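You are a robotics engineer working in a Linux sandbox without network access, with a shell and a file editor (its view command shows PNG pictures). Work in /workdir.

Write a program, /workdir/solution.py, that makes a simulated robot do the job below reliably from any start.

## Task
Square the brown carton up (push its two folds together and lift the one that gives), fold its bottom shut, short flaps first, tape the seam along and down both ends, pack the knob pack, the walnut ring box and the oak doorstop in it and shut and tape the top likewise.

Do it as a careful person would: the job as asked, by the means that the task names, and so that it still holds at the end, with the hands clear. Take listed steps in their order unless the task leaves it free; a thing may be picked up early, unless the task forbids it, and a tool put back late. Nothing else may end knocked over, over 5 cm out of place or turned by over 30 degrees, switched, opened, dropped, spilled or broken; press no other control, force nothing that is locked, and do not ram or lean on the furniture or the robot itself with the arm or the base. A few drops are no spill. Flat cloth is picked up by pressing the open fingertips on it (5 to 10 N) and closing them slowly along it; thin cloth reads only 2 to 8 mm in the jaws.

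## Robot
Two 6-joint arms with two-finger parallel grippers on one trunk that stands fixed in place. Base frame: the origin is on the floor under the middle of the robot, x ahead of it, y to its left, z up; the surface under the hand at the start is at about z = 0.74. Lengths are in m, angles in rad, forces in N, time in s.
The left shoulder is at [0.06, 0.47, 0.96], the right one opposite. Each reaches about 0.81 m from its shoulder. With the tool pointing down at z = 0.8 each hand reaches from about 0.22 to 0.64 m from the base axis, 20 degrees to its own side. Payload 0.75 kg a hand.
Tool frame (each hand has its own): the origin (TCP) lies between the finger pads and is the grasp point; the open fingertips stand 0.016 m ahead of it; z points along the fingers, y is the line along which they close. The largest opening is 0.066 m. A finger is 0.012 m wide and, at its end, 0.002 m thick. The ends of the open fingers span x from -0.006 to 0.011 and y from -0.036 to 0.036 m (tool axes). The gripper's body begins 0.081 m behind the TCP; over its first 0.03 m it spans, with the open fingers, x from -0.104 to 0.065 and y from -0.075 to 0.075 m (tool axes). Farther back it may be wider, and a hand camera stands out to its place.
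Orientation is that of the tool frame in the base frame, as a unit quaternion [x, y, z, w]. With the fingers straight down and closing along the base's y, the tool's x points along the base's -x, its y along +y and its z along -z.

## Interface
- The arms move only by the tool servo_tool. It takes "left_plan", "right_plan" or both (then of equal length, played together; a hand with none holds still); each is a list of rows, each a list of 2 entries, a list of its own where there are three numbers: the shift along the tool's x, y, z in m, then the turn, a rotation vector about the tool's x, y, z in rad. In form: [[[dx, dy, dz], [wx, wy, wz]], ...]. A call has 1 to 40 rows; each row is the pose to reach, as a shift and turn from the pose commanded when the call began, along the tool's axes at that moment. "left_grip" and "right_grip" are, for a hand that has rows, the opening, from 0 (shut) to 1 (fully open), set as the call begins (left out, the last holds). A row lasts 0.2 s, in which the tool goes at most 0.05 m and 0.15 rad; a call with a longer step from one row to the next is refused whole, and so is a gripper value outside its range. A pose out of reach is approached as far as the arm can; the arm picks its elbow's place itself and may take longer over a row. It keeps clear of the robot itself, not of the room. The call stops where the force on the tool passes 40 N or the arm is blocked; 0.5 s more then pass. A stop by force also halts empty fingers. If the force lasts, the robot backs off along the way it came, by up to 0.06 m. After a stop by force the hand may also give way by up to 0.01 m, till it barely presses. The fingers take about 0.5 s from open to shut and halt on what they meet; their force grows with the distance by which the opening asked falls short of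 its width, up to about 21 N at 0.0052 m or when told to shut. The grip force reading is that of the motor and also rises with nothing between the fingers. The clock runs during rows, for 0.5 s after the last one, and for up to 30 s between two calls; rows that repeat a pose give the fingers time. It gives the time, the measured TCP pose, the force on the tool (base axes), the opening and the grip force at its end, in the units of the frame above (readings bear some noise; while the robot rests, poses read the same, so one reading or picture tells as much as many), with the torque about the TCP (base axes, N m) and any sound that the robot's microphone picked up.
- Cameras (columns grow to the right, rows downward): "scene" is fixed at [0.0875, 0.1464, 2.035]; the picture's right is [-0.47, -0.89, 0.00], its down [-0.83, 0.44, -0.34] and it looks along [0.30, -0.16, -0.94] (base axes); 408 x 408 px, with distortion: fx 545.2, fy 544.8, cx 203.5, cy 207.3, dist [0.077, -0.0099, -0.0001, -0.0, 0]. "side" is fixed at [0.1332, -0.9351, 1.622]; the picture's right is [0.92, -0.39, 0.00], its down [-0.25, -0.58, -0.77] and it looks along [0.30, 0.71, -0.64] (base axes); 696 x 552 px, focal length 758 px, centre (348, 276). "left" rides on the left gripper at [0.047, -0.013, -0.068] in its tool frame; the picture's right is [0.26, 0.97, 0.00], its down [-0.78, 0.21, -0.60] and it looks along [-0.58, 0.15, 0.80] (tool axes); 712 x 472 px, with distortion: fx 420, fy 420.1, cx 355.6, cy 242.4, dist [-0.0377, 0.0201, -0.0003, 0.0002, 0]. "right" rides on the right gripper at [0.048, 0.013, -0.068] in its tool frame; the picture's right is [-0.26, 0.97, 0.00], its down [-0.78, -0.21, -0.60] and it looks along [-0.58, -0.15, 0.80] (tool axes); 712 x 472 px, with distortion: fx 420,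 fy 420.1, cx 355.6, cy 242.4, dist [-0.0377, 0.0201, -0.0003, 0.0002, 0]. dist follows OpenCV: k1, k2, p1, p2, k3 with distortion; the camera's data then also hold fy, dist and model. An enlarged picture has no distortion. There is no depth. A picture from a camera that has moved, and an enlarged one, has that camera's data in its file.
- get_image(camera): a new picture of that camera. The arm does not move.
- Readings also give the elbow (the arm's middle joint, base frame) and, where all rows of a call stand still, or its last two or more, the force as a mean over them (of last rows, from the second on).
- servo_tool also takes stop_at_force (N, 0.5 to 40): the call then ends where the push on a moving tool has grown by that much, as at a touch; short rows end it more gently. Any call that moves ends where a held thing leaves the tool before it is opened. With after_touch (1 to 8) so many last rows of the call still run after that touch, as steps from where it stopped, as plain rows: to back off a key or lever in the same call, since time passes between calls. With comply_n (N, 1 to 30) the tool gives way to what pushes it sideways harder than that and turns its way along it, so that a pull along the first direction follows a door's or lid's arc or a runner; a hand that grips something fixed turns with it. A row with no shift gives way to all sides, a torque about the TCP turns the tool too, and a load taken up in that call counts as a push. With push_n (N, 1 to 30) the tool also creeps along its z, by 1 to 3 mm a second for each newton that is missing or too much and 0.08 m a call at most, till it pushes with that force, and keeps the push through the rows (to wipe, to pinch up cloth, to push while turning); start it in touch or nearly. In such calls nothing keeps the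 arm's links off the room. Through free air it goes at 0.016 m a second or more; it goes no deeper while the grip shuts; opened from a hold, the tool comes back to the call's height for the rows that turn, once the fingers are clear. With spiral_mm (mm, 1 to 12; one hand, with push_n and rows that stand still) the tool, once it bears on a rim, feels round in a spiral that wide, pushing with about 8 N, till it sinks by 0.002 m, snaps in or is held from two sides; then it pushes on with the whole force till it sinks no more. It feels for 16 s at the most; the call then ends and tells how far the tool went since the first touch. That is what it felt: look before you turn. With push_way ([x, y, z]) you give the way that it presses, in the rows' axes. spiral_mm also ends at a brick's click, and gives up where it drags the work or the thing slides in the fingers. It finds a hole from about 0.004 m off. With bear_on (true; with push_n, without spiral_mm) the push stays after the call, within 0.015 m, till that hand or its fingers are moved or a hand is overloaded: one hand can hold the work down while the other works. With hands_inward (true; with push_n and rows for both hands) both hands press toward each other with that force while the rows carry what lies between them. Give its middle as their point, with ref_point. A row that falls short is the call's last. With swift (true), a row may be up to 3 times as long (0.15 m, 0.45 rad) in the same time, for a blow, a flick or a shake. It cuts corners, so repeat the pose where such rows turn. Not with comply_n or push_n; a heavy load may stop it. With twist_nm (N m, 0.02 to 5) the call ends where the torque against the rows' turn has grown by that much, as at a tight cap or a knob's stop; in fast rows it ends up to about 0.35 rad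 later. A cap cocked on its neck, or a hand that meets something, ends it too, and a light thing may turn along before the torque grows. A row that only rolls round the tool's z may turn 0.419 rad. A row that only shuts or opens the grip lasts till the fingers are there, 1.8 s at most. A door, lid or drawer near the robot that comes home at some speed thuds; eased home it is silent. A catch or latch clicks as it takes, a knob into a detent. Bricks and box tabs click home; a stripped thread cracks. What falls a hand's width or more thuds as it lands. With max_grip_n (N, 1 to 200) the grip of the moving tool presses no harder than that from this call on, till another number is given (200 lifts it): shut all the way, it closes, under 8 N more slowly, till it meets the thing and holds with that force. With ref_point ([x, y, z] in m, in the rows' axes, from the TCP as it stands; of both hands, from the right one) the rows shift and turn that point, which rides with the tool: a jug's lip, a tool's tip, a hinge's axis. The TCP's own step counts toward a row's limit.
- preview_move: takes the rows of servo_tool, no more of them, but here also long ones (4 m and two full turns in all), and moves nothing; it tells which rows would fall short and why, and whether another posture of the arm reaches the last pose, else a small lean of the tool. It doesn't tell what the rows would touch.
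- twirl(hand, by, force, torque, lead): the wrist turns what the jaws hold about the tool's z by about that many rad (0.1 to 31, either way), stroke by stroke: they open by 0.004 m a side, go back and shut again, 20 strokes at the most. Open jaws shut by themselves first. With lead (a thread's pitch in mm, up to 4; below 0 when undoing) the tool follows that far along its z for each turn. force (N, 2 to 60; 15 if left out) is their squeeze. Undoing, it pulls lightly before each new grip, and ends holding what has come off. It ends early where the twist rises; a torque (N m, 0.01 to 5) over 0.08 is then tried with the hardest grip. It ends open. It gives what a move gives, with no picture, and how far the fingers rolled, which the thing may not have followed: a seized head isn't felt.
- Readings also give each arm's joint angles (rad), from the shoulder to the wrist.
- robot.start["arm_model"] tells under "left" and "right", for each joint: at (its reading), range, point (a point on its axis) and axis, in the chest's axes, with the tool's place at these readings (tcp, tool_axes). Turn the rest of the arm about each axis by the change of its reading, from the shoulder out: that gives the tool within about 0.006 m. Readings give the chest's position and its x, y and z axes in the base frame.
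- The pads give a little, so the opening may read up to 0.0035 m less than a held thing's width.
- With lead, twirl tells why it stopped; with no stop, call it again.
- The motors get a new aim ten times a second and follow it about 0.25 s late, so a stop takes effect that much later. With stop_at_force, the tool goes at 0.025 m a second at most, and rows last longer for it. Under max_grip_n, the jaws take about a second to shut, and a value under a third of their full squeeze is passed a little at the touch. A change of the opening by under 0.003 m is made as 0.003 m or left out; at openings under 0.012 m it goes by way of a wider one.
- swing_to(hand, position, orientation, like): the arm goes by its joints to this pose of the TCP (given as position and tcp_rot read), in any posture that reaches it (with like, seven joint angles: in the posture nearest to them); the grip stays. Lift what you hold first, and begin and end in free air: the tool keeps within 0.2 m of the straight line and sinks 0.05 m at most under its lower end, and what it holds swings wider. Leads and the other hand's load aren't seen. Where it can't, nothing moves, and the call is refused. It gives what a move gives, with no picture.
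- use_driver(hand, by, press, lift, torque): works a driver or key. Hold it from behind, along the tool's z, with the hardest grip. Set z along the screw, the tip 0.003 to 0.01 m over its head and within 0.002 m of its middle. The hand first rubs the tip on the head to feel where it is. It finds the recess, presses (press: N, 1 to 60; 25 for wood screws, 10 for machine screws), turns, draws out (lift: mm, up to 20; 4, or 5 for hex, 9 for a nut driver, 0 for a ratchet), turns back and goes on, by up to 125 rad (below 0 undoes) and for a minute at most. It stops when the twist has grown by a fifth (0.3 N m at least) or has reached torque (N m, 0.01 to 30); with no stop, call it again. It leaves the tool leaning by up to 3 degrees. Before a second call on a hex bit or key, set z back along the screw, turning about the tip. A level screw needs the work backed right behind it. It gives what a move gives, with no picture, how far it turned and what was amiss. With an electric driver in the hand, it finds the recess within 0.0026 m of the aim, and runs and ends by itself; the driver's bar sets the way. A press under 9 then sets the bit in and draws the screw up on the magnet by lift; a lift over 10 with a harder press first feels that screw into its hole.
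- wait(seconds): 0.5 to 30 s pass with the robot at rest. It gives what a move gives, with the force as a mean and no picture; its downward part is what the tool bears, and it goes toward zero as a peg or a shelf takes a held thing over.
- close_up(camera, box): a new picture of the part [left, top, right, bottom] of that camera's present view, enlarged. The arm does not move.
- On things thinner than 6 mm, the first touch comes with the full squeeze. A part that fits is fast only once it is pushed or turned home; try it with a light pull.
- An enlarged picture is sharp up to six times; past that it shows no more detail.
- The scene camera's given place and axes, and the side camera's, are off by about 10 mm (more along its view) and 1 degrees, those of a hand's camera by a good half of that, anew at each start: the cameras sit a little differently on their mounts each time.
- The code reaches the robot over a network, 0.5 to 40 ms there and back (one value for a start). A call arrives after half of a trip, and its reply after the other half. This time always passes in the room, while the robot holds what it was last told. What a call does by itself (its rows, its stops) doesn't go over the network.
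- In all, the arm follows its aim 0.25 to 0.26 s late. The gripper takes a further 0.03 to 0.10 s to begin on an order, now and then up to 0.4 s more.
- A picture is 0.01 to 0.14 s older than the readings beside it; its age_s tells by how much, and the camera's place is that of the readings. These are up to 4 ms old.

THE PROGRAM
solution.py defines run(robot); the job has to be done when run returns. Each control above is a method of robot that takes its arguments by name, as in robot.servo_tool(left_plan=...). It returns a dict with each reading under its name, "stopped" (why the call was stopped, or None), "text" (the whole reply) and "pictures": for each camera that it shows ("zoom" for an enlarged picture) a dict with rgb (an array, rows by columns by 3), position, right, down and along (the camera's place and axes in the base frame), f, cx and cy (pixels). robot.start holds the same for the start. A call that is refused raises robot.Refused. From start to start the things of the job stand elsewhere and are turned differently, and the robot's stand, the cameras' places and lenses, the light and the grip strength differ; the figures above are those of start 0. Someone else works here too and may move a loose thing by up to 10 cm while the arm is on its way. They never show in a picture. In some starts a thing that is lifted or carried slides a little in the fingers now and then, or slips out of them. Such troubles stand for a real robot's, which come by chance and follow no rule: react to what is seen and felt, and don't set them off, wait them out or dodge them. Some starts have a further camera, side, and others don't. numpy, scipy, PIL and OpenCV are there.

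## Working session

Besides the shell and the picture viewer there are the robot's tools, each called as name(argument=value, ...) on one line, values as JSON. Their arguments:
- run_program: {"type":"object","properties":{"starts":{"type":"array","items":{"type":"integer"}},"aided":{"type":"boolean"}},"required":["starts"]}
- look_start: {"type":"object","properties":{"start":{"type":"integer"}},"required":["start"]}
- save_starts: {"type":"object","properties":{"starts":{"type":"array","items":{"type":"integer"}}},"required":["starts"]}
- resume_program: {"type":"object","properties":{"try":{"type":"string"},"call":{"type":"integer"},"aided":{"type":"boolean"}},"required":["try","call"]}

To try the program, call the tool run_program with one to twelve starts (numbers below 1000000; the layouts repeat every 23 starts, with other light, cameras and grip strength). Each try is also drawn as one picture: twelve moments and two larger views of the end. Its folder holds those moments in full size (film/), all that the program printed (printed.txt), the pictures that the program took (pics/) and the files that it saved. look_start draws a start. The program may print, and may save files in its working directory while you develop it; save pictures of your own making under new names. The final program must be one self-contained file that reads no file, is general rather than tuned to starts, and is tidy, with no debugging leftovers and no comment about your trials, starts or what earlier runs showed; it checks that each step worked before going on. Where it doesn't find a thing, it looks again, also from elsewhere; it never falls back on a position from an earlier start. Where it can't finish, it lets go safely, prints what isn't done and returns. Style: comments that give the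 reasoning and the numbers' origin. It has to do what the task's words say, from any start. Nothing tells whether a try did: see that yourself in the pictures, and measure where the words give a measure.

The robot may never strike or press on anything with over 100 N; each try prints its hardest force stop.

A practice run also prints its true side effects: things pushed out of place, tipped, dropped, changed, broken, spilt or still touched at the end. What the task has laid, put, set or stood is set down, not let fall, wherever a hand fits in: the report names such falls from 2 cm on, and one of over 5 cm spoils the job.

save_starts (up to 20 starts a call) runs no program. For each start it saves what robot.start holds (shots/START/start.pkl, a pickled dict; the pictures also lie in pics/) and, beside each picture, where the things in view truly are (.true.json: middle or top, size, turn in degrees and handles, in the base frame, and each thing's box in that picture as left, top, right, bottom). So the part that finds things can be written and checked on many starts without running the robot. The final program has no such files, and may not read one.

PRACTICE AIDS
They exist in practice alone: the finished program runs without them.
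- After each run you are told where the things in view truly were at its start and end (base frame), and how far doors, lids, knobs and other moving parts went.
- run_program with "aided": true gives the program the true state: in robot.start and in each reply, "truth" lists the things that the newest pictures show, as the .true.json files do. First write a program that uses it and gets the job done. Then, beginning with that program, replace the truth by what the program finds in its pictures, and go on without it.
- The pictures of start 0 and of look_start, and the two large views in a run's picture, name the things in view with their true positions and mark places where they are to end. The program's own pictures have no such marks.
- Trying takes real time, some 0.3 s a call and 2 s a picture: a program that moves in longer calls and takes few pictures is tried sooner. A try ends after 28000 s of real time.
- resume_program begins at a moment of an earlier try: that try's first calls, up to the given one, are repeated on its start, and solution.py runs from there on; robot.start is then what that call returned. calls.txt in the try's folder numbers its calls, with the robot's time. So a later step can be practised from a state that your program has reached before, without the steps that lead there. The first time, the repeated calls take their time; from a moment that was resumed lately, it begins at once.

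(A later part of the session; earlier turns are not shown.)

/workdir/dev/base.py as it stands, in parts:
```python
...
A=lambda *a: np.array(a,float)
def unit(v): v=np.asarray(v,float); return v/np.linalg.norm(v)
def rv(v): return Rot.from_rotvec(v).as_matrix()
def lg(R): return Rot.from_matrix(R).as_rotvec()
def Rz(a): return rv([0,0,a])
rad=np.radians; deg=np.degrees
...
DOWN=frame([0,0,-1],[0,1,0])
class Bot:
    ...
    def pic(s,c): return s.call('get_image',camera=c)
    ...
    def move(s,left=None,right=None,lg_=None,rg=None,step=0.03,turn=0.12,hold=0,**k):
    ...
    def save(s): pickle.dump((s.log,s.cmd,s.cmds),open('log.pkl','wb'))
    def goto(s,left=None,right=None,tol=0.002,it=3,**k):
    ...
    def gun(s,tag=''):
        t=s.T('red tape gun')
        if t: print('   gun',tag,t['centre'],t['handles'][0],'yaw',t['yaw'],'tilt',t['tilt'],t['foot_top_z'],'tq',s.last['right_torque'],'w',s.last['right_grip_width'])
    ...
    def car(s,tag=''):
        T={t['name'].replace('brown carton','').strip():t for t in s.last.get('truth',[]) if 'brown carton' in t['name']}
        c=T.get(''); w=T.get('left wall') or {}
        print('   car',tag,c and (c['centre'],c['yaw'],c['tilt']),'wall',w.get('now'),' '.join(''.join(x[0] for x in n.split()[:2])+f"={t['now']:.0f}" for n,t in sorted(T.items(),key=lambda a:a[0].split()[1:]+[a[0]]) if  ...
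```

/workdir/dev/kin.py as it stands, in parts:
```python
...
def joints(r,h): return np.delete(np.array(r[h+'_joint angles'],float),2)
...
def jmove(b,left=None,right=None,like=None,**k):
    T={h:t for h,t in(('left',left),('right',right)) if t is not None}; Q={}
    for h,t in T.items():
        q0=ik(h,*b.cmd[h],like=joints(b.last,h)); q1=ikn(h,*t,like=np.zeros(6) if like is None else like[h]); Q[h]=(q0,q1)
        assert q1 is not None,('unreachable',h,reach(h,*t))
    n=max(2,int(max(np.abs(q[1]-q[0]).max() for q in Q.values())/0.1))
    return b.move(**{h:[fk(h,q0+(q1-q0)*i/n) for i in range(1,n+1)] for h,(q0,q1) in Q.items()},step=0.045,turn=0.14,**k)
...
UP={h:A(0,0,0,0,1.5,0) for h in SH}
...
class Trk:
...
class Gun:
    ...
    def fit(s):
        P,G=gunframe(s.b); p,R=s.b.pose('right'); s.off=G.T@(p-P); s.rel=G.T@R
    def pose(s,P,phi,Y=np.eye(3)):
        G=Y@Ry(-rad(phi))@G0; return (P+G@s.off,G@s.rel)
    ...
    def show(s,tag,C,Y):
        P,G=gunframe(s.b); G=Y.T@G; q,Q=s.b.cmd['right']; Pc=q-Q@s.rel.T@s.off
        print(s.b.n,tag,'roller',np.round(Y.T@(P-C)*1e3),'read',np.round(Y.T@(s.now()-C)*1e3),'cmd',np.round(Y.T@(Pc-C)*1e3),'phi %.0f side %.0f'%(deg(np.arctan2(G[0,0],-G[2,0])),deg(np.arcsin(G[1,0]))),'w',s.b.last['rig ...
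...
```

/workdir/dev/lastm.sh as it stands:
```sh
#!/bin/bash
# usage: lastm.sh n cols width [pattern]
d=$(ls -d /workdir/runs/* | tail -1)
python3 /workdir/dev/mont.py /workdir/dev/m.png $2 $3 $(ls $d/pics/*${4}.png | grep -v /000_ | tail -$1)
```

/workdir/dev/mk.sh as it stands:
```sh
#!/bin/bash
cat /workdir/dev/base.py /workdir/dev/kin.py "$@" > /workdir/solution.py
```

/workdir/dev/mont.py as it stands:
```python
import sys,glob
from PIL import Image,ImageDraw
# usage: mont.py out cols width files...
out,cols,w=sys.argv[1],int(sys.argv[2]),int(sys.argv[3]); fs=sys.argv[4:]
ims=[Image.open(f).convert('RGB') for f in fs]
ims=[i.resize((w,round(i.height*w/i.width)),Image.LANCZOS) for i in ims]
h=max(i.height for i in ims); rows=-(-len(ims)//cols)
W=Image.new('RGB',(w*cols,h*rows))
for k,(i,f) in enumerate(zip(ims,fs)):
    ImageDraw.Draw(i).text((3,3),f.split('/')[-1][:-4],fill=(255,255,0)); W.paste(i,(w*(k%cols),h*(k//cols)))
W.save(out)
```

resume_program(try="046_start13", call=132, aided=true)

```text
start 13: the program ran to its end; ended at 259 s after 30 calls; force stops 0; side effects: parcel back bottom is still touched; parcel gun is still touched; picture: runs/048_start13/film.png
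truly, at the start (base frame, m): brown carton middle [0.39, -0.09, 0.742], turned -90.0 degrees; knob pack middle [0.55, 0.005, 0.756], turned 97.0 degrees; brown carton inside top [0.348, -0.09, 0.808], turned -90.0 degrees; walnut ring box middle [0.393, 0.183, 0.759], turned 20.0 degrees; oak doorstop middle [0.466, 0.117, 0.757], turned 88.0 degrees; brown carton front bottom flap middle [0.309, -0.09, 0.742], turned to 0.0 degrees (shut 90.0, open 0.0); brown carton left bottom flap middle [0.313, -0.06, 0.748], turned to 0.0 degrees (shut 90.0, open 0.0); brown carton back bottom flap middle [0.309, -0.22, 0.75], turned to 0.0 degrees (shut 90.0, open 0.0); brown carton left wall middle [0.39, -0.06, 0.748], turned to 2.0 degrees (shut 90.0, open 0.0); brown carton back wall middle [0.39, -0.22, 0.75], turned to 178.0 degrees (shut 90.0, open 0.0); brown carton left top flap middle [0.467, -0.06, 0.748], turned to 0.0 degrees (shut 90.0, open 0.0); brown carton front top flap middle [0.471, -0.09, 0.742], turned to 0.0 degrees (shut 90.0, open 0.0); brown carton back top flap middle [0.471, -0.22, 0.75], turned to 0.0 degrees (shut 90.0, open 0.0); red tape gun middle [0.434, -0.461, 0.769], turned 10.0 degrees; carton leaflet middle [0.719, -0.155, 0.873], turned -90.0 degrees
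truly, at the end (base frame, m): brown carton middle [0.342, -0.087, 0.854], turned -32.0 degrees; knob pack middle [0.598, 0.008, 0.756], turned 90.0 degrees; brown carton inside top [0.378, -0.03, 0.896], turned -32.0 degrees; walnut ring box middle [0.393, 0.183, 0.759], turned 20.0 degrees; oak doorstop middle [0.466, 0.117, 0.757], turned 88.0 degrees; brown carton back bottom flap middle [0.401, -0.005, 0.902], turned to 90.4 degrees (shut 90.0, open 0.0); brown carton back wall middle [0.419, 0.023, 0.854], turned to 93.0 degrees (shut 90.0, open 0.0); brown carton right bottom flap middle [0.435, -0.065, 0.898], turned to 90.3 degrees (shut 90.0, open 0.0); brown carton left bottom flap middle [0.326, 0.001, 0.898], turned to 90.1 degrees (shut 90.0, open 0.0); brown carton front bottom flap middle [0.36, -0.059, 0.902], turned to 90.3 degrees (shut 90.0, open 0.0); brown carton right wall middle [0.462, -0.084, 0.854], turned to 87.0 degrees (shut 90.0, open 0.0); brown carton left wall middle [0.299, 0.02, 0.854], turned to 87.0 degrees (shut 90.0, open 0.0); brown carton back top flap middle [0.418, 0.021, 0.773], turned to 2.9 degrees (shut 90.0, open 0.0); red tape gun middle [0.45, -0.076, 1.087], turned 152.0 degrees; brown carton right top flap middle [0.462, -0.084, 0.777], turned to -0.0 degrees (shut 90.0, open 0.0); brown carton left top flap middle [0.299, 0.02, 0.776], turned to 0.0 degrees (shut 90.0, open 0.0)
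truly, parts that move: brown carton front bottom flap turns from 90 (shut) to 0 (open) degrees: 0 at the start, 0 to 90.4 on the way, 90.3 at the end; brown carton left bottom flap turns from 90 (shut) to 0 (open) degrees: 0 at the start, 0 to 90.1 on the way, 90.1 at the end; brown carton back bottom flap turns from 90 (shut) to 0 (open) degrees: 0 at the start, 0 to 90.4 on the way, 90.4 at the end; brown carton left wall turns from 90 (shut) to 0 (open) degrees: 2 at the start, 2 to 87 on the way, 87 at the end; brown carton back wall turns from 90 (shut) to 0 (open) degrees: 178 at the start, 93 to 178 on the way, 93 at the end; brown carton left top flap turns from 90 (shut) to 0 (open) degrees: 0 at the start, 0 to 0 on the way, 0 at the end; brown carton front top flap turns from 90 (shut) to 0 (open) degrees: 0 at the start, 0 to 2.3 on the way, 0.9 at the end; brown carton back top flap turns from 90 (shut) to 0 (open) degrees: 0 at the start, 0 to 3.2 on the way, 2.9 at the end
136 -0.25 roller [71. -9. 13.] read [ 74. -11.  12.] cmd [75. -6.  4.] phi -2 side -0 w 0.0217 
137 0.15 roller [58. -5. 14.] read [63. -7. 13.] cmd [55.  0.  4.] phi 10 side -1 w 0.0217 
   car  ([0.341, -0.089, 0.854], -32.0, 90) wall 87.0 bb=90 fb=90 lb=90 rb=90 bt=1 ft=1 lt=0
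140 0.11 roller [40. -0. 14.] read [46. -1. 13.] cmd [40.  4.  4.] phi 14 side -1 w 0.0217 
141 -0.20 roller [36. 11. 29.] read [40. 12. 28.] cmd [40.  4. 40.] phi 14 side 1 w 0.0217 
142 -0.32 roller [-2.  6. 29.] read [ 4.  6. 29.] cmd [ 5. -4. 40.] phi 19 side 2 w 0.0217 
145 0.04 roller [ -1. -11.  14.] read [  4. -11.  13.] cmd [ 5. -8.  4.] phi 19 side -1 w 0.0217 
146 0.37 roller [-5. -6. 14.] read [-1. -6. 13.] cmd [-10.  -0.   4.] phi 21 side -1 w 0.0217 
149 -0.27 roller [-15.   9.  24.] read [-11.  12.  23.] cmd [-10.   4.  40.] phi 19 side 1 w 0.0217 
150 -0.31 roller [-69.   4.  29.] read [-64.   7.  28.] cmd [-65.  -2.  40.] phi 20 side 1 w 0.0217 
153 0.07 roller [-69. -10.  14.] read [-65.  -9.  12.] cmd [-65.  -5.   4.] phi 20 side -1 w 0.0217 
154 0.22 roller [-72.  -9.  15.] read [-67.  -4.  12.] cmd [-75.   2.   4.] phi 21 side -2 w 0.0217 
157 -0.12 roller [-91.   7.  22.] read [-84.  11.  10.] cmd [-75.   8.   4.] phi -44 side -1 w 0.022 
158 -0.76 roller [-74.   7.  73.] read [-64. -11.  37.] cmd [-75.   3.   4.] phi -69 side 1 w 0.0232 
159 0.29 roller [-73.   7.  26.] read [-73.   6.  23.] cmd [-75.  -2.  45.] phi -41 side 2 w 0.0217 
160 -0.31 roller [-87.  -1.  35.] read [-78.   0.  34.] cmd [-75.  -7.  45.] phi 18 side 1 w 0.0217 
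   car  ([0.342, -0.087, 0.854], -32.0, 90) wall 87.0 bb=90 fb=90 lb=90 rb=90 bt=3 lt=0 rt=-0
```

```bash
cd /workdir; dev/lastm.sh 5 5 300 zoom
```

```text
(no output)
```

View /workdir/dev/m.png

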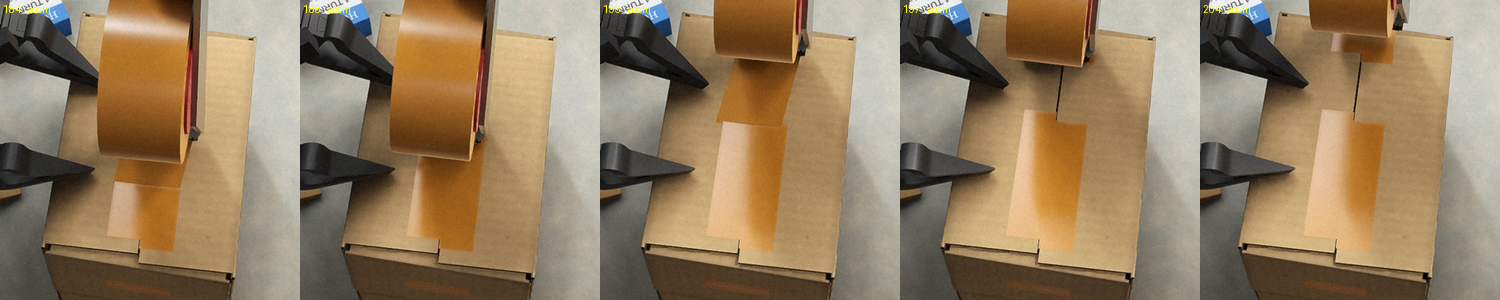

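```bash
cd /workdir
cat >> dev/kin.py <<'E'
def gunframe(b):
    t=b.T('red tape gun'); p,R=b.pose('right'); c=A(*t['centre']); d=c-A(*t['handles'][0])
    gz=unit(np.cross(d,-R[:,1])); gx=rv(-gz*np.arctan2(17,94))@unit(d); G=np.column_stack([gx,np.cross(gz,gx),gz])
    return c+G@A(0.141,-0.05,0),G
def pick_gun(b,c0,yaw,at=-0.046):
    G=Rz(yaw); R=G@Rz(np.pi)@DOWN; g=c0+G@A(at,-0.017,0.036)
    jmove(b,right=(g+A(0,0,0.2),R),like=UP,rg=0.7)
    b.goto(right=(g+A(0,0,0.07),R),it=1); b.pic('scene')
    b.goto(right=(g,R),step=0.015,it=2)
    b.move(right=b.cmd['right'],rg=0,hold=4); p=b.cmd['right'][0]; b.show('grip',['right']); b.gun()
    b.move(right=[(p+G@A(0.2*(1-np.cos(a)),0,0.2*np.sin(a)),R) for a in np.linspace(0.1,0.8,8)]+[(p+G@A(0.06,0,0.27),R)],step=0.02,hold=3); b.show('lift',['right']); b.gun()
E
cat > dev/e36.py <<'E'
START=13
def run(robot):
    b=Bot(robot,('043_start13',90))
    pick_gun(b,A(0.434,-0.461,0.74),rad(10)); b.pic('side'); b.pic('right')
    C=A(0.3785,-0.0345,0.902); Y=Rz(rad(-32))
    jmove(b,right=(A(0.42,-0.38,1.05),Y@Rz(np.pi/2)@DOWN),like=UP,hold=1); b.pic('scene'); b.gun('yaw')
    g=Gun(b); print(g.off,deg(lg(g.rel)))
    b.move(right=g.pose(C+Y@A(0.18,-0.05,0),-20,Y),hold=1); g.show('',C,Y); b.gun(); g.fit(); print(g.off,deg(lg(g.rel)),joints(b.last,'right'))
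    T=Trk(b); T.bias['right']=A(0,0,0.008)
    def go(x,z,phi,step=0.008):
        r=T.go({'right':g.pose(C+Y@A(x,0,z),phi,Y)},step=step); g.show('%.2f'%(A(*b.last['right_torque'])@Y[:,1]),C,Y)
    go(0.135,-0.03,-45,0.02); b.pic('side'); b.pic('scene')
    for d in (0.01,0.02,0.03,0.04): go(0.1115-d,-0.03,-45)
    b.car(); b.pic('side')
    b.save()
E
dev/mk.sh dev/e36.py
```

```text
(no output)
```

resume_program(try="043_start13", call=90, aided=true)

```text
start 13: the program ran to its end; ended at 182 s after 22 calls; force stops 0; side effects: parcel front bottom is still touched; parcel gun is still touched; parcel back bottom is still touched; picture: runs/049_start13/film.png
truly, at the start (base frame, m): brown carton middle [0.39, -0.09, 0.742], turned -90.0 degrees; knob pack middle [0.55, 0.005, 0.756], turned 97.0 degrees; brown carton inside top [0.348, -0.09, 0.808], turned -90.0 degrees; walnut ring box middle [0.393, 0.183, 0.759], turned 20.0 degrees; oak doorstop middle [0.466, 0.117, 0.757], turned 88.0 degrees; brown carton front bottom flap middle [0.309, -0.09, 0.742], turned to 0.0 degrees (shut 90.0, open 0.0); brown carton left bottom flap middle [0.313, -0.06, 0.748], turned to 0.0 degrees (shut 90.0, open 0.0); brown carton back bottom flap middle [0.309, -0.22, 0.75], turned to 0.0 degrees (shut 90.0, open 0.0); brown carton left wall middle [0.39, -0.06, 0.748], turned to 2.0 degrees (shut 90.0, open 0.0); brown carton back wall middle [0.39, -0.22, 0.75], turned to 178.0 degrees (shut 90.0, open 0.0); brown carton left top flap middle [0.467, -0.06, 0.748], turned to 0.0 degrees (shut 90.0, open 0.0); brown carton front top flap middle [0.471, -0.09, 0.742], turned to 0.0 degrees (shut 90.0, open 0.0); brown carton back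 top flap middle [0.471, -0.22, 0.75], turned to 0.0 degrees (shut 90.0, open 0.0); red tape gun middle [0.434, -0.461, 0.769], turned 10.0 degrees; carton leaflet middle [0.719, -0.155, 0.873], turned -90.0 degrees
truly, at the end (base frame, m): brown carton middle [0.34, -0.089, 0.854], turned -32.0 degrees; knob pack middle [0.598, 0.008, 0.756], turned 90.0 degrees; brown carton inside top [0.376, -0.033, 0.896], turned -32.0 degrees; walnut ring box middle [0.393, 0.183, 0.759], turned 20.0 degrees; oak doorstop middle [0.466, 0.117, 0.757], turned 88.0 degrees; brown carton front bottom flap middle [0.358, -0.061, 0.902], turned to 90.4 degrees (shut 90.0, open 0.0); brown carton back bottom flap middle [0.399, -0.008, 0.904], turned to 86.6 degrees (shut 90.0, open 0.0); brown carton right bottom flap middle [0.433, -0.067, 0.898], turned to 90.0 degrees (shut 90.0, open 0.0); brown carton left bottom flap middle [0.324, -0.002, 0.898], turned to 90.0 degrees (shut 90.0, open 0.0); red tape gun middle [0.575, -0.173, 0.924], turned 147.0 degrees; brown carton back wall middle [0.417, 0.02, 0.854], turned to 93.0 degrees (shut 90.0, open 0.0); brown carton right wall middle [0.46, -0.086, 0.854], turned to 87.0 degrees (shut 90.0, open 0.0); brown carton left wall middle [0.297, 0.017, 0.854], turned to 87.0 degrees (shut 90.0, open 0.0); brown carton front top flap middle [0.341, -0.088, 0.773], turned to 2.4 degrees (shut 90.0, open 0.0); brown carton back top flap middle [0.417, 0.02, 0.773], turned to 0.1 degrees (shut 90.0, open 0.0); brown carton right top flap middle [0.46, -0.087, 0.777], turned to -0.0 degrees (shut 90.0, open 0.0)
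truly, parts that move: brown carton front bottom flap turns from 90 (shut) to 0 (open) degrees: 0 at the start, -1.5 to 90.4 on the way, 90.4 at the end; brown carton left bottom flap turns from 90 (shut) to 0 (open) degrees: 0 at the start, 0 to 90.3 on the way, 90 at the end; brown carton back bottom flap turns from 90 (shut) to 0 (open) degrees: 0 at the start, 0 to 90.2 on the way, 86.6 at the end; brown carton left wall turns from 90 (shut) to 0 (open) degrees: 2 at the start, 2 to 87 on the way, 87 at the end; brown carton back wall turns from 90 (shut) to 0 (open) degrees: 178 at the start, 93 to 178 on the way, 93 at the end; brown carton left top flap turns from 90 (shut) to 0 (open) degrees: 0 at the start, 0 to 0 on the way, 0 at the end; brown carton front top flap turns from 90 (shut) to 0 (open) degrees: 0 at the start, -1.3 to 2.5 on the way, 2.4 at the end; brown carton back top flap turns from 90 (shut) to 0 (open) degrees: 0 at the start, 0 to 3.9 on the way, 0.1 at the end
98 grip r p[ 0.391 -0.486  0.775] e[4. 6. 1.] r[ 1.  -0.4  0.1] F[1.9, 0.2, 2.0] w0.0217
   gun  [0.434, -0.461, 0.769] [0.345, -0.494, 0.769] yaw 10.0 tilt 0 [0.74, 0.798] tq [0.15, 0.08, -0.03] w 0.0217
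99 lift r p[ 0.444 -0.481  1.028] e[ -2.   1. -17.] r[1.  2.5 0.2] F[-0.6, 0.0, -7.2] w0.0217
   gun  [0.484, -0.456, 1.0] [0.406, -0.487, 1.044] yaw 10.0 tilt 28 [0.901, 1.1] tq [-0.09, 0.18, 0.04] w 0.0217
   gun yaw [0.41, -0.426, 1.015] [0.444, -0.349, 1.058] yaw -125.0 tilt 27 [0.917, 1.113] tq [0.3, -0.15, -0.08] w 0.0217
[-0.1921  0.0328  0.0038] [-174.5401   -2.2726  -42.4704]
104  roller [178. -59. -11.] read [178. -59. -10.] cmd [180. -50.   0.] phi -21 side -1 w 0.0217 
   gun  [0.582, -0.229, 1.005] [0.598, -0.237, 1.098] yaw 151.0 tilt 89 [0.839, 1.171] tq [-0.08, 0.0, 0.07] w 0.0217
[-0.1924  0.0319  0.0034] [-174.4501   -2.2888  -42.8142] [ 0.159  0.386  1.407  1.152  0.988 -1.148]
105 -0.30 roller [137.  -7. -33.] read [136.  -6. -33.] cmd [135.   0. -22.] phi -45 side -1 w 0.0217 
108 -0.34 roller [112.  -6. -43.] read [110.  -6. -42.] cmd [102.   0. -22.] phi -45 side -1 w 0.0217 
109 -0.43 roller [111.  -8. -45.] read [109.  -6. -43.] cmd [ 91.  -0. -22.] phi -44 side -0 w 0.0217 
110 -0.63 roller [111.  -7. -47.] read [108.  -8. -42.] cmd [ 82.   0. -22.] phi -43 side 1 w 0.0217 
111 -0.77 roller [111.  -9. -54.] read [102.  -8. -42.] cmd [ 72.   0. -22.] phi -40 side 1 w 0.0224 
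   car  ([0.34, -0.089, 0.854], -32.0, 90) wall 87.0 bb=87 fb=90 lb=90 rb=90 bt=0 ft=2 rt=-0
```

```bash
cd /workdir; python3 dev/mont.py dev/m.png 3 460 $(ls runs/049_start13/pics/*{side,right}.png | grep -v /000 | sort | tail -4 | sed -n '1p;2p;4p')
```

```text
(no output)
```

View /workdir/dev/m.png

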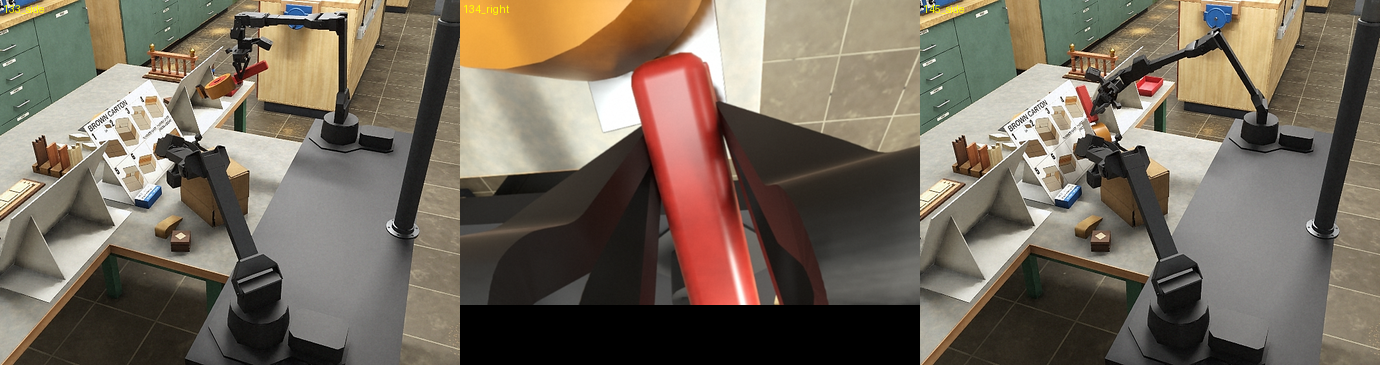

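```bash
cd /workdir; ls; ls dev
```

```text
dev
pics
runs
shots
solution.py
start0
base.py
cam.py
e1.py
e10.py
e11.py
e12.py
e13.py
e14.py
e15.py
e16.py
e17.py
e18.py
e19.py
e2.py
e20.py
e21.py
e22.py
e23.py
e24.py
e25.py
e26.py
e27.py
e28.py
e29.py
e3.py
e30.py
e31.py
e32.py
e33.py
e34.py
e35.py
e36.py
e4.py
e5.py
e6.py
e7.py
e8.py
e9.py
fitk.py
kin.py
lastm.sh
m.png
m1.png
mk.sh
mont.py
rect.py
t1.py
t2.py
t3.py
tab.py
tru.py
txt.py
```

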